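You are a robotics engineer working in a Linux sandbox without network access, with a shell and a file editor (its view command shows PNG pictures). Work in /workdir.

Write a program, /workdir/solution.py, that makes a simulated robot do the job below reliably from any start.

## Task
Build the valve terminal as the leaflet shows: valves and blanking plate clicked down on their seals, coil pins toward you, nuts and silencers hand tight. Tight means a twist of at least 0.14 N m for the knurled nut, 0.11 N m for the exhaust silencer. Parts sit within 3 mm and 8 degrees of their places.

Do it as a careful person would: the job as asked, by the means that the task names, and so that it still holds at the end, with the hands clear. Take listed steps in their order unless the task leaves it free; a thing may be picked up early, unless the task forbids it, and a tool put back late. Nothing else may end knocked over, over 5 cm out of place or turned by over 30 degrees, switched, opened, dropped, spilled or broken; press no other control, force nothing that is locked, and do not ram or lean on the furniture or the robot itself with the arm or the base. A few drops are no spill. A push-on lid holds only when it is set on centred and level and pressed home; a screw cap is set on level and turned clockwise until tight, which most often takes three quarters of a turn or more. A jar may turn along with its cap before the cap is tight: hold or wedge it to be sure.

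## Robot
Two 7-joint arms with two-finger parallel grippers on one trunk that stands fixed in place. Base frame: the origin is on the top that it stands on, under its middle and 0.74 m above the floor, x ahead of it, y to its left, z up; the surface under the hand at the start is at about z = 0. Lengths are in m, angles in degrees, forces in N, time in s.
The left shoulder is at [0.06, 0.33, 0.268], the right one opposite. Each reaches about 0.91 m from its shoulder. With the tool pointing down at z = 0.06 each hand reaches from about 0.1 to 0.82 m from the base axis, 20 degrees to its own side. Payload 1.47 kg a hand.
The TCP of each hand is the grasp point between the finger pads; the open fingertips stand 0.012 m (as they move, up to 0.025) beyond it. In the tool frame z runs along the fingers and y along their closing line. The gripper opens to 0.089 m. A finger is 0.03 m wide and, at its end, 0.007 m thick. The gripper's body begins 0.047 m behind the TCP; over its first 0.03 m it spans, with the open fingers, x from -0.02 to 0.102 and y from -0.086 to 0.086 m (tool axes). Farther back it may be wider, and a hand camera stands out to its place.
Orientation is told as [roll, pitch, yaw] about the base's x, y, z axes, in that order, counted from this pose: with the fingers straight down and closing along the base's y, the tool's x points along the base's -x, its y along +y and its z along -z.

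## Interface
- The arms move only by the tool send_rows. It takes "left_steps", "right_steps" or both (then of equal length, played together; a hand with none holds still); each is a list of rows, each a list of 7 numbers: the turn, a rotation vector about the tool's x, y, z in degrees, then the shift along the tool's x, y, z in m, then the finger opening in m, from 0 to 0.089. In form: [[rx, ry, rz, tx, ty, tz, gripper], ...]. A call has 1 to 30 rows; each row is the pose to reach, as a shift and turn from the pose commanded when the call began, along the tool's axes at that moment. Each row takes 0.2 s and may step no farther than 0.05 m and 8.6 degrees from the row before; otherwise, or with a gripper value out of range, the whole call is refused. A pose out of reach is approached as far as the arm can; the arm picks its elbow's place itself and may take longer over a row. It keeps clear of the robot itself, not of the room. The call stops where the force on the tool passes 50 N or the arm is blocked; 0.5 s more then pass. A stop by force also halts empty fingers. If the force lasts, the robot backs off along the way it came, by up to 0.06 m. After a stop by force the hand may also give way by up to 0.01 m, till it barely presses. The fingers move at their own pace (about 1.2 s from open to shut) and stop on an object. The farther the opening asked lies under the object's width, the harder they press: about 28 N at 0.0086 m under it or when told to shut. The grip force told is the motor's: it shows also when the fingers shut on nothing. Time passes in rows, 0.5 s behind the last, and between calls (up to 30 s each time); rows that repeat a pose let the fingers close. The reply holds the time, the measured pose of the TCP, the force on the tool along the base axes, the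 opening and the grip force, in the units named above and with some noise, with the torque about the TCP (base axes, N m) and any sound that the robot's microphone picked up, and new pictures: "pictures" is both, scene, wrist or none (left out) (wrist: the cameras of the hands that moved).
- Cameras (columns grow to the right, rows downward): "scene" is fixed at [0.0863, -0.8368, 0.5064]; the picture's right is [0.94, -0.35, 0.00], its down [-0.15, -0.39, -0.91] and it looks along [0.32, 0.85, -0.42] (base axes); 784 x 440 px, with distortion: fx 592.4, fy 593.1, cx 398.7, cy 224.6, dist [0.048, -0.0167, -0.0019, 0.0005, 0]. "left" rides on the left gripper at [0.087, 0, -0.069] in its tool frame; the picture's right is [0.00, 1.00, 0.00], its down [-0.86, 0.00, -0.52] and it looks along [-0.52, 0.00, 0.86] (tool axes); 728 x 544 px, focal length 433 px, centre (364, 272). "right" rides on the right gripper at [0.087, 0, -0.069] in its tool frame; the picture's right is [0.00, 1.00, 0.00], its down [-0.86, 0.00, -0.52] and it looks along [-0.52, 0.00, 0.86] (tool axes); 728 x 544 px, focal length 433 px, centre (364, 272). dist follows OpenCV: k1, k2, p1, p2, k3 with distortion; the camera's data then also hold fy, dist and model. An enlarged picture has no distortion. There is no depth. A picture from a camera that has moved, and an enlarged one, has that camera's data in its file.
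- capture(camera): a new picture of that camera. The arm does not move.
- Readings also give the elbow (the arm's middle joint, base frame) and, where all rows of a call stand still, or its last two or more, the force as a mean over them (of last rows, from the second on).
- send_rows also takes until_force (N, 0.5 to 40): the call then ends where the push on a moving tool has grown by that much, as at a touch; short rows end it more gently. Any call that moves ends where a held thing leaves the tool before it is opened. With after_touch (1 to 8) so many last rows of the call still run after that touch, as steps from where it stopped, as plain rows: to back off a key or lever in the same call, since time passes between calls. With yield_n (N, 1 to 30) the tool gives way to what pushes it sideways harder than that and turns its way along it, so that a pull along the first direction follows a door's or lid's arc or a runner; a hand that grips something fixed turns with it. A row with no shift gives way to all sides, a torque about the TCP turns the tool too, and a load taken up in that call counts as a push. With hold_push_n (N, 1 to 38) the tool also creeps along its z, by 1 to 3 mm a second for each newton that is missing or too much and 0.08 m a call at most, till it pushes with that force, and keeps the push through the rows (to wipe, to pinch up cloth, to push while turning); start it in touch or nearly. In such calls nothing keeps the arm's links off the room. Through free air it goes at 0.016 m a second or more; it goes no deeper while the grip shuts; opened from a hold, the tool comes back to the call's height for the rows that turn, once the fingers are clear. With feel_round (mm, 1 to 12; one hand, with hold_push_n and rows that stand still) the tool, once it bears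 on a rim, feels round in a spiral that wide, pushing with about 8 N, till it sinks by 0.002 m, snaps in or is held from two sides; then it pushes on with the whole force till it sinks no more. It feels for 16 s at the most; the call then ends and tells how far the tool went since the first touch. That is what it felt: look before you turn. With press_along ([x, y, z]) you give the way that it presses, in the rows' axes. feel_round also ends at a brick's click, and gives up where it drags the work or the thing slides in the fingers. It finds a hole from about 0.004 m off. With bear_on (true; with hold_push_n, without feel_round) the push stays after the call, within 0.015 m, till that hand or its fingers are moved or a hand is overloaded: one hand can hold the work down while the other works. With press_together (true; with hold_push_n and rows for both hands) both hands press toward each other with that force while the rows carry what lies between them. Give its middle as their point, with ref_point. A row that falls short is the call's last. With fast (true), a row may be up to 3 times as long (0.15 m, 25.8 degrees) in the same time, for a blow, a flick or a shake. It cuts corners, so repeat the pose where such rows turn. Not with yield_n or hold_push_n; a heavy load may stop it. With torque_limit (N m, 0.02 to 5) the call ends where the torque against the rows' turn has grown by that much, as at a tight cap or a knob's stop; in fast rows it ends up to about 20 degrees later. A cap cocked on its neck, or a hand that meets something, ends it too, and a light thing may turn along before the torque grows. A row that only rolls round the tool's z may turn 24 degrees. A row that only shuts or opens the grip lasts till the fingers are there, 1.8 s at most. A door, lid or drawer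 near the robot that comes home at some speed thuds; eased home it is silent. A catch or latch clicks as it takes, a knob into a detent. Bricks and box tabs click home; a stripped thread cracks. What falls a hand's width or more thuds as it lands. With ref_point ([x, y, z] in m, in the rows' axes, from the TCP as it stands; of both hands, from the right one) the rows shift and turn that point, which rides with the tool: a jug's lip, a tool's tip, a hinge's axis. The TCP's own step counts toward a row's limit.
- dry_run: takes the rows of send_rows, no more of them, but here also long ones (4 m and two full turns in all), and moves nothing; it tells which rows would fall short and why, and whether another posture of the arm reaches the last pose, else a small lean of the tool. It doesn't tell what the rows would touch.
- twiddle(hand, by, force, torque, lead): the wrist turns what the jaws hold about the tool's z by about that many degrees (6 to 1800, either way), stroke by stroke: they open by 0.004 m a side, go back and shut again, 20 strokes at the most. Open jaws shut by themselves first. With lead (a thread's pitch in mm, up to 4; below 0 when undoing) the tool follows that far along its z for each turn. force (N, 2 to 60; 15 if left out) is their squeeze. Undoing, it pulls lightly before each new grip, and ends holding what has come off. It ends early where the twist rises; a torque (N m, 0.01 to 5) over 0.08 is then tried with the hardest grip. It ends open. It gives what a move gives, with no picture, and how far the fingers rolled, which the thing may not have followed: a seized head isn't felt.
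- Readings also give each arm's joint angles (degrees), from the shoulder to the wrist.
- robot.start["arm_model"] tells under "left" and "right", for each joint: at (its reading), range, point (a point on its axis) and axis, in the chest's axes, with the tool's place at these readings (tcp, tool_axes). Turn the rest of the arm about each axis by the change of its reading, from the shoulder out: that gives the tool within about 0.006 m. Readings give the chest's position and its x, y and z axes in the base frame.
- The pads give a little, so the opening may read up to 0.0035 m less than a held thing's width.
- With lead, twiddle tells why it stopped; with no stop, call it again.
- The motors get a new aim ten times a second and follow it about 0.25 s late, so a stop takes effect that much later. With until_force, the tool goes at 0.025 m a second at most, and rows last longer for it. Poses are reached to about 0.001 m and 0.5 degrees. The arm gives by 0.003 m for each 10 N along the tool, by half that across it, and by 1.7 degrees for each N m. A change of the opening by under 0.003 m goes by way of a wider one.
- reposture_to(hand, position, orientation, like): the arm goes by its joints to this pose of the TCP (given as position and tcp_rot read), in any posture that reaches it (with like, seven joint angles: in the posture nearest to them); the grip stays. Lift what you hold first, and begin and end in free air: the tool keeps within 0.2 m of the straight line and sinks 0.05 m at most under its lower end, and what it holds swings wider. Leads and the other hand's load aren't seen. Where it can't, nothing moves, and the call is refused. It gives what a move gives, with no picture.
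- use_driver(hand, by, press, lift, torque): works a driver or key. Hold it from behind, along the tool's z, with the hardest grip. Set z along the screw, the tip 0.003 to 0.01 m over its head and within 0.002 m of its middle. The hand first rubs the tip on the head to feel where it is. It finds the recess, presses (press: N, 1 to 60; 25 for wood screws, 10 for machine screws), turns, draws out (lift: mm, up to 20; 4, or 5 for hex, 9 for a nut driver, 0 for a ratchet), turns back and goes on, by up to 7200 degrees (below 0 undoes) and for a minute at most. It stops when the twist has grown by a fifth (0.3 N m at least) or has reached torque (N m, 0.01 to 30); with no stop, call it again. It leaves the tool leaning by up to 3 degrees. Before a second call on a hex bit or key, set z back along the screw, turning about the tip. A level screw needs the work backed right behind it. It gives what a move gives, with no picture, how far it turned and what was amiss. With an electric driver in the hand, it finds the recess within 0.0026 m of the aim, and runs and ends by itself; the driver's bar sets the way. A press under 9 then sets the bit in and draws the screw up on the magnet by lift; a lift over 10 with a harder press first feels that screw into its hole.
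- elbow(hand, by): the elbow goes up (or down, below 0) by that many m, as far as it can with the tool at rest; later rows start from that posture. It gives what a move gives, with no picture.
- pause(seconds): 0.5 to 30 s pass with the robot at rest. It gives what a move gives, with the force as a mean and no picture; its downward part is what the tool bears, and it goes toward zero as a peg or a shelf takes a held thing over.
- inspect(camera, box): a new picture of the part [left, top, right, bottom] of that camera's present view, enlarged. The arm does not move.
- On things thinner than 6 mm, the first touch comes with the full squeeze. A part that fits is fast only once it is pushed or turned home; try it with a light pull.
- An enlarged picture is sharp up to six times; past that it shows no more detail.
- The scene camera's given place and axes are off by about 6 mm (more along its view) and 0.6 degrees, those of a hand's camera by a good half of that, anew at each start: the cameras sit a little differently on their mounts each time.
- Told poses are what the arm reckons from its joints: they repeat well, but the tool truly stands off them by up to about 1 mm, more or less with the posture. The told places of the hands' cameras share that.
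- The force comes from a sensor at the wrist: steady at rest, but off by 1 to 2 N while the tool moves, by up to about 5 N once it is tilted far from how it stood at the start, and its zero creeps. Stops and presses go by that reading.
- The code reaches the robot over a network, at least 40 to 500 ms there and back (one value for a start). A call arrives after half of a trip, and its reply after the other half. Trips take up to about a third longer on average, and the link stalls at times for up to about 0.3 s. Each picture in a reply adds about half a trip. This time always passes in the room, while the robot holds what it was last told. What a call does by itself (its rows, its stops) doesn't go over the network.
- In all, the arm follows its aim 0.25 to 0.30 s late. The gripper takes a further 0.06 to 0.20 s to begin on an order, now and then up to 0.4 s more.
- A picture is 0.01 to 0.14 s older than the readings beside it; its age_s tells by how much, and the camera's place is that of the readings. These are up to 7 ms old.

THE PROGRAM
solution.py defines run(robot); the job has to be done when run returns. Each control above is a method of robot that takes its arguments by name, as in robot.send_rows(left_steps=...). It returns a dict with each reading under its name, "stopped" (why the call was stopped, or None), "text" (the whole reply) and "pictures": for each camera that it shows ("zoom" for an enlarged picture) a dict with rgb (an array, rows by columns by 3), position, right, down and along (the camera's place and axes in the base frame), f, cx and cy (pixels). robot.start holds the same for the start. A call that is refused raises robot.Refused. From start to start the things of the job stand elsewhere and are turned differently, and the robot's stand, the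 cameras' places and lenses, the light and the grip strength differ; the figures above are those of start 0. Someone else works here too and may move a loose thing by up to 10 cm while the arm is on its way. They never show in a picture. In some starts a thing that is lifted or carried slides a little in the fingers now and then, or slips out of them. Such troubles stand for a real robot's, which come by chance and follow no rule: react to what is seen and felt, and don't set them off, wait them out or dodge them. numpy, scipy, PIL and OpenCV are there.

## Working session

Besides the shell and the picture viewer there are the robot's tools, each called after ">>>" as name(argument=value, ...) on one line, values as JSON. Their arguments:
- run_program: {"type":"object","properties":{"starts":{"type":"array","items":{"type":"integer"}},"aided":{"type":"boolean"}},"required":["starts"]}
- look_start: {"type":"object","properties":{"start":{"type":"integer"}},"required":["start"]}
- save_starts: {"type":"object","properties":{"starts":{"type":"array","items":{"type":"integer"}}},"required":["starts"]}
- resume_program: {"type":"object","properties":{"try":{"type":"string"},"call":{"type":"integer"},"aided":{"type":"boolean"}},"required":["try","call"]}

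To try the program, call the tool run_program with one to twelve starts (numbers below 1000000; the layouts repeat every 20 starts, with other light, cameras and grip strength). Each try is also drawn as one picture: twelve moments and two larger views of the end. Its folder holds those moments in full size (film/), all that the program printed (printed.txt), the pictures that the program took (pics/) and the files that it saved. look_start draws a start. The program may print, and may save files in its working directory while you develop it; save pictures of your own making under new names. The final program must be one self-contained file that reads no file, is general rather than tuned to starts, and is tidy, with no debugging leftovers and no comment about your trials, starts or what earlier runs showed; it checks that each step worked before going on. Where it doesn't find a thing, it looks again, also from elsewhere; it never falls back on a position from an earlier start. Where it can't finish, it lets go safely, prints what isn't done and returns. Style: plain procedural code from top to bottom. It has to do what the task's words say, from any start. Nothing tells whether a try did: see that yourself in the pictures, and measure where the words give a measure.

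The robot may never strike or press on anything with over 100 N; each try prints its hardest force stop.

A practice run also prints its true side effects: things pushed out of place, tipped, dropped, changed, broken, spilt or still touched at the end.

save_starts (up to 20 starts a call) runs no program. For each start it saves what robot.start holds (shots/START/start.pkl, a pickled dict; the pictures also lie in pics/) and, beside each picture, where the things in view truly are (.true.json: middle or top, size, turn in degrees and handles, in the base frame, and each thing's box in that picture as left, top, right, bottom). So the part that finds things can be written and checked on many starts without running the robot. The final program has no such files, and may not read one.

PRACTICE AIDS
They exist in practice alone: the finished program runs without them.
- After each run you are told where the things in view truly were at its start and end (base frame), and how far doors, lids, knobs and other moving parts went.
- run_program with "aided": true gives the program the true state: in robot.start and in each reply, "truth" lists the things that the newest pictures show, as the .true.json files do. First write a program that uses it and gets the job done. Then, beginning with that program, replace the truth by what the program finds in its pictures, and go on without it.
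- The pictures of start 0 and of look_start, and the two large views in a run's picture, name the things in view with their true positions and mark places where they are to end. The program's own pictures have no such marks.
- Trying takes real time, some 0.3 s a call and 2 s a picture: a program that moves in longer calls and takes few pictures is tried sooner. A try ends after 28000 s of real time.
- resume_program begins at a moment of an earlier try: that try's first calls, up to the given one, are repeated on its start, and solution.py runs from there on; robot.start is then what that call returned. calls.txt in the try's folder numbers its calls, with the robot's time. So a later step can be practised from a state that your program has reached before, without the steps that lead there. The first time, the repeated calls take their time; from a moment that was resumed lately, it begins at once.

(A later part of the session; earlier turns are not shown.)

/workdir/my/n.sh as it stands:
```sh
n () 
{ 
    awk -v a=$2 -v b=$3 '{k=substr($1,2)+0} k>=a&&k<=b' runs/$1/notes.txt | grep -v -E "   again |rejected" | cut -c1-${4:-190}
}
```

>>> run_program(starts=[91,88,93,83,86,94,98,81])

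```text
start 91: the program ran to its end; ended at 1411 s after 651 calls; force stops 1, the hardest at 50 N; side effects: none; picture: runs/031_start91/film.png
truly, at the start (base frame, m): seal plate middle [0.275, 0.216, 0.012], turned -90.0 degrees; solenoid coil middle [0.342, -0.161, 0.014], turned -173.0 degrees; seal plate middle [0.274, 0.154, 0.012], turned -90.0 degrees; solenoid coil middle [0.463, -0.009, 0.014], turned 134.0 degrees; seal plate middle [0.274, 0.092, 0.012], turned -90.0 degrees; seal plate middle [0.274, 0.03, 0.012], turned -90.0 degrees; solenoid coil middle [0.204, -0.069, 0.014], turned 148.0 degrees; seal plate middle [0.273, -0.032, 0.012], turned -90.0 degrees; solenoid coil middle [0.529, -0.22, 0.014], turned 43.0 degrees; switching valve middle [0.166, 0.352, 0.033], turned 141.0 degrees; knurled nut middle [0.183, 0.091, 0.006], turned -1.0 degrees; switching valve middle [0.483, 0.212, 0.033], turned 73.0 degrees; knurled nut middle [0.328, 0.158, 0.006], turned 67.0 degrees; blanking plate middle [0.471, 0.121, 0.009], turned 171.0 degrees; switching valve middle [0.172, 0.147, 0.033], turned 88.0 degrees; knurled nut middle [0.254, -0.101, 0.006], turned 114.0 degrees
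truly, at the end (base frame, m): seal plate middle [0.39, 0.192, 0.032], turned -91.0 degrees; solenoid coil middle [0.397, 0.084, 0.078], turned -91.0 degrees; seal plate middle [0.39, 0.156, 0.032], turned -90.0 degrees; solenoid coil middle [0.396, 0.192, 0.078], turned -91.0 degrees; seal plate middle [0.39, 0.12, 0.032], turned -90.0 degrees; seal plate middle [0.39, 0.084, 0.032], turned -90.0 degrees; solenoid coil middle [0.396, 0.156, 0.078], turned -90.0 degrees; seal plate middle [0.39, 0.048, 0.032], turned -90.0 degrees; solenoid coil middle [0.396, 0.047, 0.079], turned -90.0 degrees; switching valve middle [0.39, 0.192, 0.068], turned -91.0 degrees; knurled nut middle [0.399, 0.084, 0.097], turned 15.0 degrees; switching valve middle [0.39, 0.156, 0.068], turned -91.0 degrees; knurled nut middle [0.4, 0.192, 0.097], turned 40.0 degrees; blanking plate middle [0.39, 0.12, 0.044], turned 90.0 degrees; switching valve middle [0.39, 0.084, 0.068], turned -92.0 degrees; knurled nut middle [0.398, 0.048, 0.098], turned 124.0 degrees
The terminal is built.

start 88: the program ran to its end; ended at 1708 s after 867 calls; force stops 0; side effects: none; picture: runs/031_start88/film.png
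truly, at the start (base frame, m): seal plate middle [0.242, 0.097, 0.012], turned -85.0 degrees; solenoid coil middle [0.31, -0.314, 0.014], turned 64.0 degrees; seal plate middle [0.247, 0.035, 0.012], turned -85.0 degrees; solenoid coil middle [0.35, -0.219, 0.014], turned 16.0 degrees; seal plate middle [0.253, -0.027, 0.012], turned -85.0 degrees; seal plate middle [0.258, -0.088, 0.012], turned -85.0 degrees; solenoid coil middle [0.192, -0.122, 0.014], turned 7.0 degrees; seal plate middle [0.264, -0.15, 0.012], turned -85.0 degrees; solenoid coil middle [0.48, -0.116, 0.014], turned -45.0 degrees; knurled nut middle [0.276, 0.25, 0.006], turned -67.0 degrees; switching valve middle [0.424, 0.284, 0.033], turned 111.0 degrees; knurled nut middle [0.349, 0.193, 0.006], turned 38.0 degrees; blanking plate middle [0.339, 0.272, 0.009], turned -85.0 degrees; switching valve middle [0.185, 0.062, 0.033], turned -3.0 degrees; knurled nut middle [0.464, -0.006, 0.006], turned 158.0 degrees; switching valve middle [0.35, 0.417, 0.033], turned 49.0 degrees
truly, at the end (base frame, m): seal plate middle [0.39, -0.052, 0.032], turned -90.0 degrees; solenoid coil middle [0.396, -0.052, 0.078], turned -92.0 degrees; seal plate middle [0.39, 0.092, 0.032], turned -90.0 degrees; solenoid coil middle [0.396, -0.017, 0.078], turned -90.0 degrees; seal plate middle [0.39, 0.02, 0.032], turned -90.0 degrees; solenoid coil middle [0.396, 0.056, 0.078], turned -90.0 degrees; seal plate middle [0.39, -0.016, 0.032], turned -90.0 degrees; solenoid coil middle [0.397, 0.093, 0.078], turned -90.0 degrees; switching valve middle [0.39, 0.092, 0.068], turned -92.0 degrees; knurled nut middle [0.399, -0.017, 0.097], turned -120.0 degrees; switching valve middle [0.39, 0.056, 0.068],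 turned -92.0 degrees; knurled nut middle [0.4, 0.093, 0.097], turned 18.0 degrees; blanking plate middle [0.39, 0.02, 0.044], turned -90.0 degrees; switching valve middle [0.39, -0.016, 0.068], turned -91.0 degrees; knurled nut middle [0.399, 0.056, 0.097], turned -80.0 degrees; switching valve middle [0.39, -0.052, 0.068], turned -91.0 degrees
The terminal is built.

start 93: the program ran to its end; ended at 1440 s after 682 calls; force stops 0; side effects: none; picture: runs/031_start93/film.png
truly, at the start (base frame, m): seal plate middle [0.27, 0.044, 0.012], turned -90.0 degrees; solenoid coil middle [0.201, -0.26, 0.014], turned -155.0 degrees; seal plate middle [0.27, -0.018, 0.012], turned -90.0 degrees; solenoid coil middle [0.262, -0.378, 0.014], turned 129.0 degrees; seal plate middle [0.27, -0.08, 0.012], turned -90.0 degrees; seal plate middle [0.27, -0.142, 0.012], turned -90.0 degrees; solenoid coil middle [0.401, -0.317, 0.014], turned 126.0 degrees; seal plate middle [0.27, -0.204, 0.012], turned -90.0 degrees; solenoid coil middle [0.331, -0.308, 0.014], turned -113.0 degrees; switching valve middle [0.142, -0.073, 0.033], turned -90.0 degrees; knurled nut middle [0.33, -0.04, 0.006], turned 107.0 degrees; switching valve middle [0.464, -0.009, 0.033], turned 103.0 degrees; knurled nut middle [0.533, 0.163, 0.006], turned -111.0 degrees; blanking plate middle [0.283, 0.155, 0.009], turned -143.0 degrees; switching valve middle [0.191, 0.103, 0.033], turned 104.0 degrees; knurled nut middle [0.489, 0.203, 0.006], turned -44.0 degrees
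truly, at the end (base frame, m): seal plate middle [0.39, -0.152, 0.032], turned -90.0 degrees; solenoid coil middle [0.396, -0.117, 0.078], turned -91.0 degrees; seal plate middle [0.39, -0.008, 0.032], turned -90.0 degrees; solenoid coil middle [0.396, -0.152, 0.078], turned -90.0 degrees; seal plate middle [0.39, -0.043, 0.032], turned -90.0 degrees; solenoid coil middle [0.397, -0.045, 0.079], turned -90.0 degrees; solenoid coil middle [0.397, -0.009, 0.078], turned -90.0 degrees; switching valve middle [0.39, -0.008, 0.068], turned -92.0 degrees; knurled nut middle [0.4, -0.008, 0.097], turned 63.0 degrees; switching valve middle [0.391, -0.045, 0.068], turned -91.0 degrees; knurled nut middle [0.399, -0.116, 0.097], turned -154.0 degrees; blanking plate middle [0.39, -0.08, 0.044], turned -90.0 degrees; switching valve middle [0.39, -0.116, 0.068], turned -92.0 degrees; knurled nut middle [0.399, -0.152, 0.097], turned -89.0 degrees; switching valve middle [0.39, -0.152, 0.068], turned -92.0 degrees; knurled nut middle [0.4, -0.046, 0.097], turned -148.0 degrees
The terminal is built.

start 83: the program ran to its end; ended at 1364 s after 644 calls; force stops 0; side effects: none; picture: runs/031_start83/film.png
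truly, at the start (base frame, m): seal plate middle [0.293, 0.12, 0.012], turned -85.0 degrees; solenoid coil middle [0.439, -0.119, 0.014], turned -21.0 degrees; seal plate middle [0.298, 0.058, 0.012], turned -85.0 degrees; solenoid coil middle [0.586, -0.293, 0.014], turned 155.0 degrees; seal plate middle [0.304, -0.004, 0.012], turned -85.0 degrees; seal plate middle [0.309, -0.066, 0.012], turned -85.0 degrees; solenoid coil middle [0.299, -0.283, 0.014], turned 104.0 degrees; seal plate middle [0.314, -0.127, 0.012], turned -85.0 degrees; solenoid coil middle [0.485, -0.058, 0.014], turned -175.0 degrees; switching valve middle [0.394, 0.256, 0.033], turned 155.0 degrees; knurled nut middle [0.394, 0.314, 0.006], turned -39.0 degrees; switching valve middle [0.467, 0.26, 0.033], turned 112.0 degrees; knurled nut middle [0.495, 0.084, 0.006], turned 88.0 degrees; blanking plate middle [0.331, 0.337, 0.009], turned -63.0 degrees; switching valve middle [0.528, 0.328, 0.033], turned -169.0 degrees; knurled nut middle [0.238, 0.084, 0.006], turned 166.0 degrees
truly, at the end (base frame, m): seal plate middle [0.39, -0.052, 0.032], turned -90.0 degrees; solenoid coil middle [0.396, 0.056, 0.078], turned -90.0 degrees; seal plate middle [0.39, 0.093, 0.032], turned -90.0 degrees; solenoid coil middle [0.396, -0.052, 0.078], turned -91.0 degrees; solenoid coil middle [0.396, -0.015, 0.078], turned -89.0 degrees; solenoid coil middle [0.396, 0.092, 0.078], turned -90.0 degrees; switching valve middle [0.39, 0.092, 0.068], turned -92.0 degrees; knurled nut middle [0.399, -0.052, 0.097], turned -100.0 degrees; switching valve middle [0.39, 0.056, 0.068], turned -92.0 degrees; knurled nut middle [0.399, 0.092, 0.097], turned 63.0 degrees; blanking plate middle [0.39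, 0.02, 0.044], turned -90.0 degrees; switching valve middle [0.39, -0.016, 0.068], turned -92.0 degrees; knurled nut middle [0.398, -0.016, 0.097], turned 172.0 degrees; switching valve middle [0.39, -0.052, 0.068], turned -92.0 degrees; knurled nut middle [0.399, 0.056, 0.097], turned 104.0 degrees; exhaust silencer middle [0.39, 0.142, 0.046], turned 79.0 degrees
The terminal is built.

start 86: the program ran to its end; ended at 1352 s after 696 calls; force stops 0; side effects: none; picture: runs/031_start86/film.png
truly, at the start (base frame, m): seal plate middle [0.28, 0.138, 0.012], turned -87.0 degrees; solenoid coil middle [0.345, -0.176, 0.014], turned 172.0 degrees; seal plate middle [0.283, 0.076, 0.012], turned -87.0 degrees; solenoid coil middle [0.352, -0.293, 0.014], turned -68.0 degrees; seal plate middle [0.287, 0.015, 0.012], turned -87.0 degrees; seal plate middle [0.29, -0.047, 0.012], turned -87.0 degrees; solenoid coil middle [0.275, -0.237, 0.014], turned 103.0 degrees; seal plate middle [0.294, -0.109, 0.012], turned -87.0 degrees; solenoid coil middle [0.474, -0.123, 0.014], turned 39.0 degrees; switching valve middle [0.381, 0.146, 0.033], turned -44.0 degrees; knurled nut middle [0.357, 0.09, 0.006], turned 178.0 degrees; switching valve middle [0.235, 0.26, 0.033], turned 6.0 degrees; knurled nut middle [0.509, -0.253, 0.006], turned -96.0 degrees; blanking plate middle [0.562, 0.197, 0.009], turned -26.0 degrees; switching valve middle [0.455, 0.148, 0.033], turned -144.0 degrees; knurled nut middle [0.496, -0.048, 0.006], turned 36.0 degrees
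truly, at the end (base frame, m): seal plate middle [0.39, -0.151, 0.032], turned -90.0 degrees; solenoid coil middle [0.398, -0.044, 0.078], turned -91.0 degrees; seal plate middle [0.39, -0.116, 0.032], turned -91.0 degrees; solenoid coil middle [0.396, -0.153, 0.078], turned -90.0 degrees; seal plate middle [0.39, -0.008, 0.032], turned -91.0 degrees; solenoid coil middle [0.398, -0.116, 0.078], turned -90.0 degrees; solenoid coil middle [0.396, -0.008, 0.078], turned -90.0 degrees; switching valve middle [0.39, -0.008, 0.068], turned -92.0 degrees; knurled nut middle [0.4, -0.044, 0.097], turned 167.0 degrees; switching valve middle [0.391, -0.044, 0.068], turned -92.0 degrees; knurled nut middle [0.401, -0.116, 0.097], turned -92.0 degrees; blanking plate middle [0.39, -0.08, 0.044], turned -90.0 degrees; switching valve middle [0.391, -0.116, 0.068], turned -92.0 degrees; knurled nut middle [0.399, -0.008, 0.097], turned 51.0 degrees; switching valve middle [0.39, -0.153, 0.068], turned -91.0 degrees; knurled nut middle [0.399, -0.153, 0.097], turned -171.0 degrees
The terminal is built.

start 94: the program ran to its end; ended at 1445 s after 726 calls; force stops 0; side effects: none; picture: runs/031_start94/film.png
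truly, at the start (base frame, m): seal plate middle [0.24, 0.274, 0.012], turned -93.0 degrees; solenoid coil middle [0.305, -0.266, 0.014], turned 62.0 degrees; seal plate middle [0.237, 0.213, 0.012], turned -93.0 degrees; solenoid coil middle [0.333, -0.115, 0.014], turned 156.0 degrees; seal plate middle [0.234, 0.151, 0.012], turned -93.0 degrees; seal plate middle [0.231, 0.089, 0.012], turned -93.0 degrees; solenoid coil middle [0.271, -0.068, 0.014], turned -73.0 degrees; seal plate middle [0.228, 0.027, 0.012], turned -93.0 degrees; solenoid coil middle [0.399, -0.021, 0.014], turned -142.0 degrees; switching valve middle [0.182, 0.351, 0.033], turned 133.0 degrees; knurled nut middle [0.448, 0.402, 0.006], turned -162.0 degrees; switching valve middle [0.38, 0.377, 0.033], turned 35.0 degrees; knurled nut middle [0.296, 0.365, 0.006], turned -9.0 degrees; blanking plate middle [0.165, 0.242, 0.009], turned 139.0 degrees; switching valve middle [0.412, 0.303, 0.033], turned 105.0 degrees; knurled nut middle [0.11, 0.047, 0.006], turned -58.0 degrees
truly, at the end (base frame, m): solenoid coil middle [0.346, 0.048, 0.078], turned -92.0 degrees; seal plate middle [0.34, 0.192, 0.032], turned -90.0 degrees; solenoid coil middle [0.346, 0.084, 0.078], turned -90.0 degrees; solenoid coil middle [0.346, 0.156, 0.078], turned -96.0 degrees; solenoid coil middle [0.347, 0.192, 0.078], turned -89.0 degrees; switching valve middle [0.34, 0.192, 0.068], turned -92.0 degrees; knurled nut middle [0.349, 0.156, 0.097], turned 136.0 degrees; switching valve middle [0.34, 0.156, 0.068], turned -92.0 degrees; knurled nut middle [0.349, 0.192, 0.097], turned -66.0 degrees; blanking plate middle [0.34, 0.12, 0.044], turned -90.0 degrees; switching valve middle [0.34, 0.084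, 0.068], turned -92.0 degrees; knurled nut middle [0.349, 0.048, 0.097], turned -113.0 degrees; switching valve middle [0.34, 0.048, 0.068], turned -91.0 degrees; knurled nut middle [0.349, 0.084, 0.097], turned 13.0 degrees; exhaust silencer middle [0.34, -0.002, 0.046], turned -124.0 degrees; exhaust silencer middle [0.34, 0.242, 0.046], turned -113.0 degrees
The terminal is built.

start 98: the program ran to its end; ended at 1400 s after 682 calls; force stops 0; side effects: none; picture: runs/031_start98/film.png
truly, at the start (base frame, m): seal plate middle [0.284, 0.074, 0.012], turned -88.0 degrees; solenoid coil middle [0.173, -0.131, 0.014], turned 80.0 degrees; seal plate middle [0.286, 0.012, 0.012], turned -88.0 degrees; solenoid coil middle [0.337, -0.404, 0.014], turned -37.0 degrees; seal plate middle [0.289, -0.05, 0.012], turned -88.0 degrees; seal plate middle [0.291, -0.112, 0.012], turned -88.0 degrees; solenoid coil middle [0.563, -0.404, 0.014], turned -9.0 degrees; seal plate middle [0.294, -0.174, 0.012], turned -88.0 degrees; solenoid coil middle [0.375, -0.281, 0.014], turned -117.0 degrees; switching valve middle [0.306, 0.171, 0.033], turned -41.0 degrees; knurled nut middle [0.229, -0.022, 0.006], turned -48.0 degrees; switching valve middle [0.422, 0.135, 0.033], turned -35.0 degrees; knurled nut middle [0.552, 0.152, 0.006], turned 40.0 degrees; blanking plate middle [0.386, 0.29, 0.009], turned -162.0 degrees; switching valve middle [0.518, 0.239, 0.033], turned -119.0 degrees; knurled nut middle [0.349, -0.184, 0.006], turned 103.0 degrees
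truly, at the end (base frame, m): seal plate middle [0.39, -0.152, 0.032], turned -90.0 degrees; solenoid coil middle [0.395, -0.008, 0.079], turned -90.0 degrees; solenoid coil middle [0.396, -0.115, 0.078], turned -91.0 degrees; solenoid coil middle [0.397, -0.152, 0.078], turned -95.0 degrees; solenoid coil middle [0.396, -0.044, 0.078], turned -90.0 degrees; switching valve middle [0.389, -0.008, 0.068], turned -92.0 degrees; knurled nut middle [0.399, -0.044, 0.097], turned -45.0 degrees; switching valve middle [0.39, -0.044, 0.068], turned -91.0 degrees; knurled nut middle [0.399, -0.152, 0.097], turned -27.0 degrees; blanking plate middle [0.39, -0.08, 0.044], turned 91.0 degrees; switching valve middle [0.39, -0.116, 0.068], turned -92.0 degrees; knurled nut middle [0.399, -0.116, 0.097], turned -162.0 degrees; switching valve middle [0.39, -0.152, 0.068], turned -92.0 degrees; knurled nut middle [0.398, -0.008, 0.098], turned 48.0 degrees; exhaust silencer middle [0.39, 0.042, 0.046], turned -98.0 degrees; exhaust silencer middle [0.39, -0.202, 0.046], turned -97.0 degrees
The terminal is built.

start 81: the program crashed; ended at 3361 s after 1352 calls; force stops 0; side effects: vt coil2 is still touched; picture: runs/031_start81/film.png
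truly, at the start (base frame, m): seal plate middle [0.2, 0.204, 0.012], turned -88.0 degrees; solenoid coil middle [0.237, -0.178, 0.014], turned -34.0 degrees; seal plate middle [0.202, 0.142, 0.012], turned -88.0 degrees; solenoid coil middle [0.23, -0.304, 0.014], turned 168.0 degrees; seal plate middle [0.204, 0.08, 0.012], turned -88.0 degrees; seal plate middle [0.206, 0.018, 0.012], turned -88.0 degrees; solenoid coil middle [0.575, -0.201, 0.014], turned -71.0 degrees; seal plate middle [0.207, -0.044, 0.012], turned -88.0 degrees; solenoid coil middle [0.276, -0.111, 0.014], turned 138.0 degrees; switching valve middle [0.265, 0.052, 0.033], turned -9.0 degrees; knurled nut middle [0.411, -0.081, 0.006], turned -63.0 degrees; switching valve middle [0.423, 0.152, 0.033], turned -163.0 degrees; knurled nut middle [0.145, -0.008, 0.006], turned 1.0 degrees; blanking plate middle [0.452, 0.373, 0.009], turned -58.0 degrees; switching valve middle [0.415, 0.3, 0.033], turned -117.0 degrees; knurled nut middle [0.52, -0.213, 0.006], turned 56.0 degrees
truly, at the end (base frame, m): seal plate middle [0.34, -0.002, 0.032], turned -90.0 degrees; solenoid coil middle [0.335, 0.137, 0.05], turned -90.0 degrees; seal plate middle [0.34, 0.142, 0.032], turned -89.0 degrees; solenoid coil middle [0.23, -0.304, 0.014], turned 168.0 degrees; seal plate middle [0.34, 0.106, 0.032], turned -91.0 degrees; seal plate middle [0.34, 0.07, 0.032], turned -90.0 degrees; solenoid coil middle [0.346, 0.138, 0.08], turned -89.0 degrees; seal plate middle [0.34, 0.034, 0.032], turned -90.0 degrees; solenoid coil middle [0.334, 0.171, 0.046], turned -82.0 degrees; switching valve middle [0.325, 0.218, 0.045], turned 90.0 degrees; knurled nut middle [0.411, -0.081, 0.006], turned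 -63.0 degrees; switching valve middle [0.34, 0.104, 0.068], turned -91.0 degrees; knurled nut middle [0.145, -0.008, 0.006], turned 1.0 degrees; blanking plate middle [0.34, 0.07, 0.044], turned -90.0 degrees; switching valve middle [0.34, 0.034, 0.068], turned -90.0 degrees; knurled nut middle [0.52, -0.213, 0.006], turned 56.0 degrees
Traceback (most recent call last):
  File "solution.py", line 1766, in run
    if not install(cell, kind, colour, cell["manifold"] @ seat):
           ~~~~~~~^^^^^^^^^^^^^^^^^^^^^^^^^^^^^^^^^^^^^^^^^^^^^
  File "solution.py", line 1712, in install
    if held and deliver(cell, part, plan):
                ~~~~~~~^^^^^^^^^^^^^^^^^^
  File "solution.py", line 1657, in deliver
    placed = goal is not None and place(cell, part, plan, goal)
                                  ~~~~~^^^^^^^^^^^^^^^^^^^^^^^^
  File "solution.py", line 1530, in slide_on
    glide(cell, hand, shift(z=max(0, -1 - height_above(cell, hand, part, release))) @ cell["aim"][hand], 3)
    ~~~~~^^^^^^^^^^^^^^^^^^^^^^^^^^^^^^^^^^^^^^^^^^^^^^^^^^^^^^^^^^^^^^^^^^^^^^^^^^^^^^^^^^^^^^^^^^^^^^^^^^
  File "solution.py", line 786, in glide
    return send(cell, hand, line(hand, cell["aim"][hand], pose, step), **options)
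  File "solution.py", line 774, in send
    if not command(cell, "send_rows", **rows_for(cell, hand, poses[i:i + 30]), **options):
           ~~~~~~~^^^^^^^^^^^^^^^^^^^^^^^^^^^^^^^^^^^^^^^^^^^^^^^^^^^^^^^^^^^^^^^^^^^^^^^
  File "solution.py", line 764, in command
    cell["reading"] = getattr(cell["robot"], control)(**arguments)
                      ~~~~~~~~~~~~~~~~~~~~~~~~~~~~~~~^^^^^^^^^^^^^
  File "solution.py", line 1829, in call
    if time.time() - T0 > CAP[0]: note("FAILED", "time cap"); raise RuntimeError("development time cap")
                                                              ^^^^^^^^^^^^^^^^^^^^^^^^^^^^^^^^^^^^^^^^^^
RuntimeError: development time cap
```

```bash
cd /workdir; python3 my/sum.py 031_start81 | cut -c1-220 | head -70; grep "=====" runs/031_start81/notes.txt
```

```text
runs/031_start81
  #104 4:seal t218 | P D
  #219 9:valve t417 | P D
  #259 10:coil t487 | D aside ex.68 D aside ex.69 D aside ex.67 D ex.00/.00 D aside ex.69 D ex.00/.00 D ex.00/.61 P lost-coi ex.00/.63 P D aside ex.69 D aside ex.68 D aside ex.68 D aside ex.69 D aside ex.67 D aside ex.68
#31 ===== 0 seal orange t 53.7 real 135
#49 ===== 1 seal orange t 106.9 real 216
#67 ===== 2 seal orange t 143.7 real 272
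#86 ===== 3 seal orange t 181.6 real 317
#104 ===== 4 seal orange t 218.0 real 367
#141 ===== 5 blank grey t 277.4 real 469
#165 ===== 6 valve yellow t 322.2 real 535
#183 ===== 7 valve green t 352.9 real 585
#201 ===== 8 valve red t 384.6 real 637
#219 ===== 9 valve blue t 417.5 real 689
#259 ===== 10 coil black t 487.1 real 793
```

View /workdir/runs/031_start81/film.png

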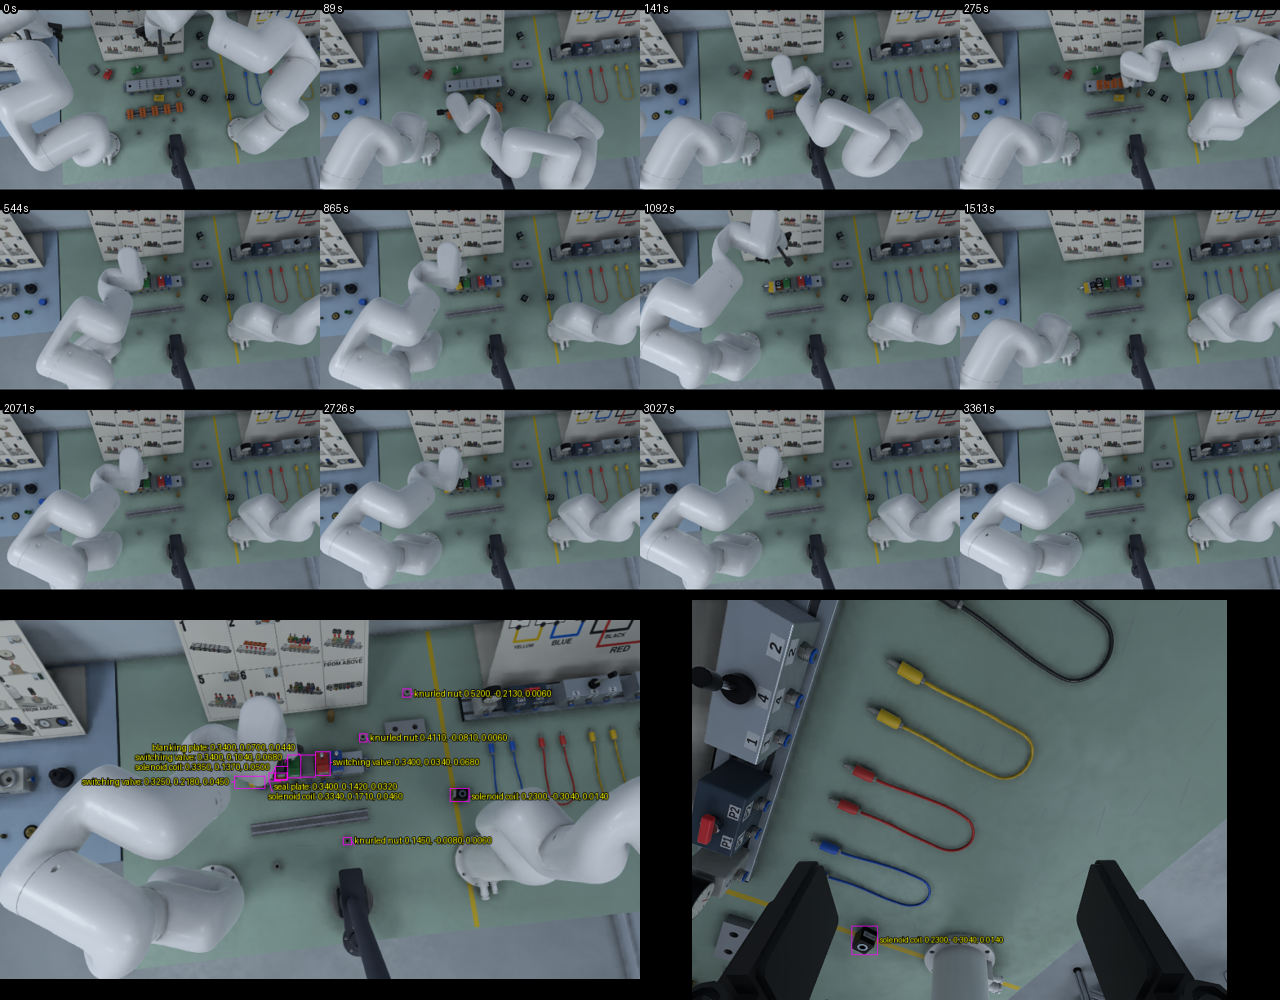

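```bash
cd /workdir && . my/n.sh; n 031_start81 165 300 230
```

```text
#165 marks 0.96 [-0.66 -0.39 0.11]
#165 sits 0.88 1.0 [-0.12 -0.41 0.25] [-0.12 -0.22 -0.40] 
#165 ===== 6 valve yellow t 322.2 real 535
#166 plan left direct 0.33 w 50 <264.3 52.6 0.0 y80> <264.3 52.6 27.8 y170> <339.5 142.0 62.2 y90> <339.5 142.0 34.4 y-0> 0
#168 close look True True [0.33 -0.46 0.00] 0.10 
#171 held 0.86 1.0 change [0.82 0.85 0.01] [0.04 0.05 -0.22] [0.58]
#175 held 0.85 1.0 change [-0.04 -0.03 0.02] [0.01 0.01 0.18] [0.61 0.56 0.48 0.49 0.43 0.40]
#175 marks 0.97 [-0.96 -0.22 -0.40]
#175 off [0.98 2.3 28.3] [0.04 0.06 0.26]
#177 held 0.85 1.0 change [-0.03 0.01 0.02] [0.00 -0.02 0.09] [0.62 0.58 0.50 0.50 0.39 0.42]
#177 marks 0.99 [-0.81 -0.47 -0.13]
#177 off [0.11 0.36 13.8] [0.08 0.02 0.15]
#178 lowered [0.05 -1.2 4.7] [0.40 -0.70 -4.7]
#179    > the left tool went since the first touch: [-0.0002, 0.0, -0.0013] | heard: snap | stopped in row 3 (left hand): it sank and bears again, or is held from two sides; the commanded pose is now the measured one
#179 felt [0.50 -1.7 1.8]
#183 marks 0.96 [-0.79 -0.18 -0.49]
#183 sits 0.85 1.0 [-0.14 0.05 -0.79] [-0.07 -0.09 0.07] 
#183 ===== 7 valve green t 352.9 real 585
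#184 plan left direct 1.4 w 50 <423.4 152.1 0.0 y-74> <423.4 152.1 27.8 y-164> <339.4 106.0 62.2 y-90> <339.4 106.0 34.4 y-0> 0
#186 close look True True [-0.12 0.17 0.00] 1.0 
#189 held 0.85 1.0 change [0.21 0.38 0.02] [0.03 -0.05 0.08] [0.55]
#193 held 0.80 1.0 change [-2.3 0.51 2.4] [-0.08 -0.54 -0.08] [0.47 0.48 0.39 0.41 0.35 0.34]
#193 marks 0.87 [0.68 0.75 -0.15]
#193 off [-0.85 -4.1 25.7] [-0.30 -0.34 0.12]
#195 held 0.68 1.0 change [-0.12 -0.02 0.02] [-0.03 -0.04 -0.24] [0.47 0.42 0.34 0.36 0.35 0.32]
#195 marks 0.89 [0.75 0.84 -0.07]
#195 off [-0.31 -0.00 13.9] [-0.33 -0.35 0.34]
#196 lowered [0.66 0.12 2.9] [-0.20 -0.50 -2.0]
#197    > the left tool went since the first touch: [0.0001, 0.0001, -0.0014] | heard: snap | stopped in row 3 (left hand): it sank and bears again, or is held from two sides; the commanded pose is now the measured one
#197 felt [0.80 0.42 0.82]
#201 marks 0.84 [0.35 0.45 -0.14]
#201 sits 0.83 1.0 [-0.22 0.57 -0.22] [0.28 0.07 -0.34] 
#201 ===== 8 valve red t 384.6 real 637
#202 plan left direct 0.24 w 50 <414.3 298.8 0.0 y-27> <414.3 298.8 27.8 y63> <339.3 34.0 62.2 y90> <339.3 34.0 34.4 y-0> 0
#204 close look True True [-1.0 -0.10 0.00] 0.31 
#207 held 0.91 1.0 change [0.28 0.79 0.05] [0.02 -0.10 0.14] [0.56]
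#211 held 0.86 1.0 change [-0.12 0.09 0.02] [-0.02 0.09 -0.33] [0.57 0.53 0.45 0.47 0.36 0.39]
#211 marks 0.98 [-0.66 0.09 -0.51]
#211 off [-0.57 1.4 28.5] [0.11 0.03 0.33]
#213 held 0.88 1.0 change [-0.05 -0.02 0.01] [-0.00 0.02 0.04] [0.62 0.56 0.47 0.49 0.37 0.40]
#213 marks 0.97 [-0.72 0.05 -0.55]
#213 off [0.16 0.15 13.8] [0.10 0.02 0.27]
#214 lowered [0.40 -2.0 4.4] [0.20 -1.2 -2.8]
#215    > the left tool went since the first touch: [-0.0002, -0.0003, -0.0014] | heard: snap | stopped in row 3 (left hand): it sank and bears again, or is held from two sides; the commanded pose is now the measured one
#215 felt [0.24 -2.1 2.2]
#219 marks 0.94 [-0.42 0.08 -0.37]
#219 sits 0.88 1.0 [0.02 0.10 -0.64] [0.27 -0.22 0.24] 
#219 ===== 9 valve blue t 417.5 real 689
#220 plan left put down 27.0 w 30 <178.7 405.7 0.0 y-171> <186.1 406.8 30.9 y-171 l30> <447.2 396.1 30.9 y-170 l30> <439.9 394.8 0.0 y-170> 0
#222 close look True True [0.00 0.00 0.00] 0.00 
#225 held 0.83 1.0 change [0.84 0.81 -0.04] [-0.01 0.04 0.31] [0.44]
#229 held 0.75 1.0 change [0.16 0.00 -0.00] [0.01 -0.02 0.13] [0.46 0.44 0.36 0.43 0.37 0.39]
#229 off [-3.3 -0.76 28.7] [0.01 0.07 -0.09]
#231 held 0.73 1.0 change [-0.02 0.01 -0.02] [0.00 0.01 -0.04] [0.41 0.39 0.32 0.39 0.34 0.36]
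#231 off [0.30 0.58 13.7] [0.04 0.06 -0.09]
#232 lowered [3.4 1.3 0.08] [-0.30 -0.10 0.60]
#236 plan left direct 0.43 w 50 <439.9 394.8 0.0 y-170> <439.9 394.8 27.8 y-80> <339.3 -2.0 62.2 y90> <339.3 -2.0 34.4 y-0> 0
#238 close look True True [-1.9 1.8 0.00] 0.24 
#241 held 0.90 1.0 change [1.8 0.81 0.05] [0.03 -0.08 -0.12] [0.52]
#245 held 0.89 1.0 change [-0.05 0.12 0.01] [-0.00 0.15 -0.05] [0.57 0.53 0.43 0.46 0.35 0.37]
#245 marks 0.93 [-0.61 -0.09 -0.12]
#245 off [-0.36 0.60 29.0] [-0.61 -0.26 0.11]
#247 held 0.88 1.0 change [0.03 0.00 0.02] [0.03 0.09 0.05] [0.55 0.51 0.42 0.46 0.36 0.37]
#247 marks 0.92 [-0.77 -0.16 -0.28]
#247 off [0.64 0.61 14.0] [-0.67 -0.28 0.08]
#249 held 0.87 1.0 change [0.01 -0.02 0.02] [0.02 0.10 -0.08] [0.55 0.50 0.43 0.46 0.36 0.38]
#249 off [-0.36 -0.41 13.7] [-0.78 -0.33 0.15]
#251 held 0.87 1.0 change [0.02 -0.04 0.02] [0.02 0.06 0.04] [0.55 0.50 0.43 0.45 0.36 0.37]
#251 off [-0.32 -0.43 13.7] [-0.85 -0.36 0.11]
#253 held 0.88 1.0 change [0.01 0.01 0.02] [0.03 0.07 -0.00] [0.55 0.51 0.41 0.45 0.36 0.37]
#253 off [0.65 0.75 14.3] [-0.92 -0.38 0.12]
#254 lowered [0.31 -1.4 5.2] [-0.60 -0.40 0.50]
#255    > the left tool went since the first touch: [0.0001, -0.0002, -0.0032] | heard: snap | stopped in row 3 (left hand): it sank and bears again, or is held from two sides; the commanded pose is now the measured one
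#255 felt [0.43 -1.8 1.9]
#259 marks 0.81 [-0.69 -0.01 -0.51]
#259 sits 0.90 1.0 [0.26 0.42 -0.48] [-0.03 -0.38 1.5] 
#259 ===== 10 coil black t 487.1 real 793
#266 plan left direct 1.1 w 28 <272.3 -113.7 0.0 y-131> <272.3 -113.7 31.0 y49> <348.5 142.0 95.4 y-178> <348.5 142.0 64.4 y2> 0
#268 close look True True [-0.36 0.47 0.00] 0.37 
#271 held 0.94 1.0 change [0.42 0.79 0.04] [-0.00 -0.07 0.79] [0.66]
#275 held 0.86 1.0 change [-0.05 -0.02 0.03] [-0.01 -0.03 0.50] [0.66 0.60 0.52 0.57 0.46 0.48]
#275 marks 0.87 [-0.27 -0.69 -0.14]
#275 off [-1.7 0.62 56.0] [-0.24 -0.38 -0.64]
#277 held 0.87 1.0 change [-0.02 -0.03 0.02] [-0.01 -0.01 0.21] [0.67 0.60 0.52 0.57 0.46 0.47]
#277 marks 0.85 [0.10 -0.52 -0.07]
#277 off [-0.13 -0.21 41.7] [-0.18 0.08 -0.38]
#278 lowered [2.9 0.49 5.5] [2.3 -0.40 0.20]
#279    > the left tool went since the first touch: [0.0009, 0.0022, 0.0]
#279 felt [3.7 1.4 3.5]
#284 held 0.84 1.0 change [-0.00 0.05 0.02] [0.00 -0.05 -0.25] [0.66 0.61 0.54 0.54 0.48 0.45]
#284 marks 0.77 [-0.36 0.36 0.10]
#284 off [-1.3 -0.86 55.3] [-0.19 0.34 -0.00]
#286 held 0.87 1.0 change [-0.04 0.01 0.02] [0.00 -0.05 -0.04] [0.67 0.61 0.54 0.54 0.48 0.45]
#286 marks 0.81 [-0.25 0.24 0.07]
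#286 off [0.46 0.20 42.5] [-0.18 -0.09 0.01]
#288 held 0.88 1.0 change [-0.04 -0.01 0.02] [0.00 -0.05 -0.08] [0.67 0.61 0.54 0.54 0.48 0.45]
#288 off [0.40 0.12 42.3] [-0.17 -0.03 0.09]
#289 lowered [3.2 0.23 4.3] [4.0 -0.60 -1.5]
#290    > the left tool went since the first touch: [0.0014, 0.001, 0.0002] | stopped in row 3 (left hand): it sank and bears again, or is held from two sides; the commanded pose is now the measured one
#290 felt [4.5 0.77 3.2]
#294 held 0.90 1.0 change [-0.09 -0.02 0.02] [-0.00 -0.03 -0.13] [0.66 0.60 0.53 0.54 0.47 0.45]
#294 marks 0.81 [0.26 0.13 -0.03]
#294 off [-1.7 -0.03 55.8] [0.09 0.05 0.05]
#296 held 0.89 1.0 change [-0.04 -0.00 0.02] [0.00 -0.03 0.14] [0.68 0.61 0.53 0.54 0.47 0.46]
#296 marks 0.87 [0.28 0.01 -0.01]
#296 off [-0.43 0.37 41.8] [0.09 0.12 -0.08]
#298 held 0.90 1.0 change [-0.04 -0.02 0.02] [0.00 -0.04 -0.01] [0.67 0.61 0.52 0.54 0.47 0.46]
#298 off [-0.46 0.39 41.9] [0.09 0.15 -0.07]
#300 held 0.91 1.0 change [-0.10 0.01 0.02] [0.00 -0.06 -0.08] [0.68 0.62 0.54 0.55 0.48 0.46]
#300 off [0.15 -0.56 41.5] [0.09 0.20 -0.03]
```

```bash
cd /workdir && awk '$1>=165 && $1<=202' runs/031_start81/trace.txt | cut -c1-260; cat my/show.py
```

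```text
167 325.7 left <265.8 52.8 100.9 y171> [1.5 0.24 -0.11] w 59.5 0.1 F [-0.30 0.10 0.50] J [-15, -30, 70, 150, 39, 48, 14] {'fast': True} []
169 330.0 left <266.1 51.4 30.7 y171> [1.2 0.09 0.85] w 59.5 0.1 F [-0.40 0.00 0.30] J [-40, -20, 100, 152, 41, 31, 14] {'until_force': 7} []
170 332.0 left <266.1 51.5 30.8 y171> [1.2 0.19 0.95] w 49.9 26.8 F [-0.20 0.00 0.40] J [-39, -20, 99, 152, 41, 31, 15] {} []
172 335.9 left <266.2 52.2 42.4 y171> [1.3 0.89 0.55] w 49.9 26.9 F [-0.40 0.20 -0.40] J [-33, -21, 92, 152, 40, 33, 16] {'until_force': 20.4} []
173 337.6 left <265.5 53.4 101.5 y171> [1.2 0.84 0.49] w 49.9 27.6 F [-0.40 0.20 -0.60] J [-14, -30, 69, 150, 38, 48, 15] {} []
174 340.8 left <340.9 143.5 92.9 y90> [0.55 0.74 -0.08] w 49.9 26.8 F [-0.30 -0.10 -0.40] J [-9, -16, 45, 154, 18, 39, -69] {'fast': True} []
176 342.8 left <340.2 141.7 78.4 y90> [0.84 1.2 -0.33] w 49.9 26.7 F [-0.30 0.20 -0.60] J [-10, -12, 46, 154, 16, 36, -67] {} []
178 346.3 left <339.6 141.0 67.6 y90> [0.24 0.49 9.4] w 49.9 27.3 F [0.40 -0.70 -4.7] J [-11, -10, 47, 155, 14, 33, -66] {'until_force': 10} ["stopped in row 11 (left hand): the force on the tool changed by as much as was asked; the commanded pose now lies on 
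179 348.7 left <340.0 140.6 64.7 y90> [0.40 -0.40 -2.9] w 49.9 26.6 F [-1.5 1.0 1.3] J [-11, -9, 47, 155, 13, 32, -66] {'hold_push_n': 15, 'feel_round': 3} ['the left tool went since the first touch: [-0.0002, 0.0, -0.0013]', 'heard: snap', 'stopped in row 3 (
180 350.1 left <340.0 140.6 64.6 y90> [0.00 0.00 -0.10] w 57.1 0.1 F [-0.20 0.10 0.40] J [-11, -9, 47, 155, 13, 32, -66] {} []
181 351.5 left <339.0 140.5 84.6 y90> [-1.0 -0.13 -0.10] w 57.1 0.1 F [-0.20 0.00 0.20] J [-9, -14, 45, 154, 17, 37, -68] {} []
182 352.9 left <339.8 140.5 130.4 y90> [-0.20 -0.21 0.70] w 57.1 0.0 F [0.00 0.00 -0.20] J [-6, -22, 40, 151, 20, 47, -71] {} []
185 357.3 left <422.7 152.0 100.8 y-164> [-0.69 -0.10 -0.21] w 60.0 0.1 F [-0.10 0.10 0.30] J [-42, -2, 68, 141, 2, 40, 41] {'fast': True} []
187 361.6 left <425.8 153.0 30.3 y-163> [-0.23 0.29 0.27] w 60.0 0.0 F [-0.10 0.00 0.40] J [-28, 18, 52, 141, -29, 31, 64] {'until_force': 7} []
188 363.6 left <425.7 153.1 30.1 y-163> [-0.33 0.39 0.07] w 49.9 25.0 F [-0.30 0.10 0.50] J [-28, 18, 52, 141, -29, 31, 64] {} []
190 367.5 left <425.4 152.9 42.0 y-163> [-0.63 0.19 -0.03] w 49.9 24.6 F [-0.20 0.00 -0.80] J [-33, 16, 56, 141, -26, 32, 63] {'until_force': 20.5} []
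191 369.1 left <423.3 152.7 101.3 y-164> [-0.09 0.60 0.29] w 49.9 25.2 F [-0.40 -0.20 -0.70] J [-46, -2, 72, 141, 2, 40, 41] {} []
192 372.7 left <338.7 105.7 92.3 y-90> [-0.33 -0.03 -0.00] w 49.9 25.3 F [-0.30 0.10 -0.30] J [-39, -36, 80, 147, 48, 52, 94] {'fast': True} []
194 374.7 left <339.3 109.9 80.6 y-90> [-0.58 0.07 -0.04] w 49.9 25.2 F [-0.20 -0.20 -0.50] J [-42, -35, 82, 148, 48, 49, 93] {} []
196 378.4 left <339.8 109.0 67.6 y-90> [-0.08 -0.83 7.9] w 49.9 24.5 F [-0.20 -0.50 -2.0] J [-44, -34, 86, 148, 50, 46, 92] {'until_force': 10} ["stopped in row 12 (left hand): the force on the tool changed by as much as was asked; the commanded pose now lies 
197 380.2 left <340.1 109.4 65.5 y-90> [0.30 0.40 -2.1] w 49.9 25.4 F [-0.80 0.00 1.4] J [-45, -34, 87, 148, 50, 46, 92] {'hold_push_n': 15, 'feel_round': 3} ['the left tool went since the first touch: [0.0001, 0.0001, -0.0014]', 'heard: snap', 'stopped in row
198 381.8 left <340.1 109.4 65.5 y-90> [0.00 0.00 0.00] w 57.1 0.0 F [-0.20 0.00 0.40] J [-45, -34, 87, 148, 50, 46, 92] {} []
199 383.2 left <339.7 109.5 85.4 y-90> [-0.40 0.13 -0.10] w 57.1 0.0 F [-0.10 0.00 0.00] J [-41, -35, 81, 148, 48, 50, 93] {} []
200 384.6 left <339.8 109.6 130.7 y-90> [-0.30 0.31 0.20] w 57.1 0.0 F [0.00 0.10 0.30] J [-34, -39, 70, 145, 44, 59, 94] {} []
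#!/usr/bin/env python3
# show.py run_dir call [call...]  -> my/t.png with overlays
exec(open('/workdir/my/off.py').read())
def load(d,n):
    v=pickle.load(open(f'{d}/v{n:03d}.pkl','rb'))
    N=sorted(int(os.path.basename(f)[1:-4]) for f in glob.glob(f'{d}/v*.pkl'))
    F=sorted(glob.glob(f'{d}/pics/*.png'),key=lambda f:int(os.path.basename(f).split('_')[0]))
    i=len(F)+N.index(n)-len(N)
    for j in sorted(range(len(F)),key=lambda j:abs(j-i)):
        if np.abs(np.array(json.load(open(F[j][:-4]+'.json'))['position'])*1000-v['told'][:3,3]).max()<.06: break
    v['rgb']=cv2.imread(F[j])[:,:,::-1].copy();v['file']=F[j];v['bytes']=v['rgb'].tobytes()
    v['open']=np.ones(v['rgb'].shape[:2],bool);v['fingers']=finger_shape(v['width']),v['tool'];v['open']=~outline_mask(v,[v['fingers']],3)
    c=v['cell'];c['fixed']=[(SHAPES[k],p) for k,p in c['fixed']];c['clutter']=c['clutter'].astype(float)
    return v
if __name__=='__main__':
    ims=[];d=None;plainly=False
    for a in sys.argv[1:]:
        if a=='p': plainly=True;continue
        if not a.isdigit(): d=a if '/' in a else 'runs/'+a;continue
        v=load(d,int(a));im=(255*(v['rgb'][:,:,::-1]/255)**.75).astype(np.uint8).copy()
        for p in [] if plainly else v['cell']['parts']:
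            draw(im,v,SHAPES[p['kind']],p['pose'],(0,255,0) if p['mounted'] else (0,0,255))
        cv2.putText(im,d[5:]+' '+a,(4,16),0,.55,(0,255,255));ims.append(im)
    cols=min(len(ims),3 if len(ims)!=4 else 2);ims+=[ims[0]*0]*(-len(ims)%cols)
    im=np.vstack([np.hstack(ims[i:i+cols]) for i in range(0,len(ims),cols)])
    cv2.imwrite('/workdir/my/t.png',cv2.resize(im,None,fx=.7,fy=.7,interpolation=cv2.INTER_AREA) if cols==3 else im)
```

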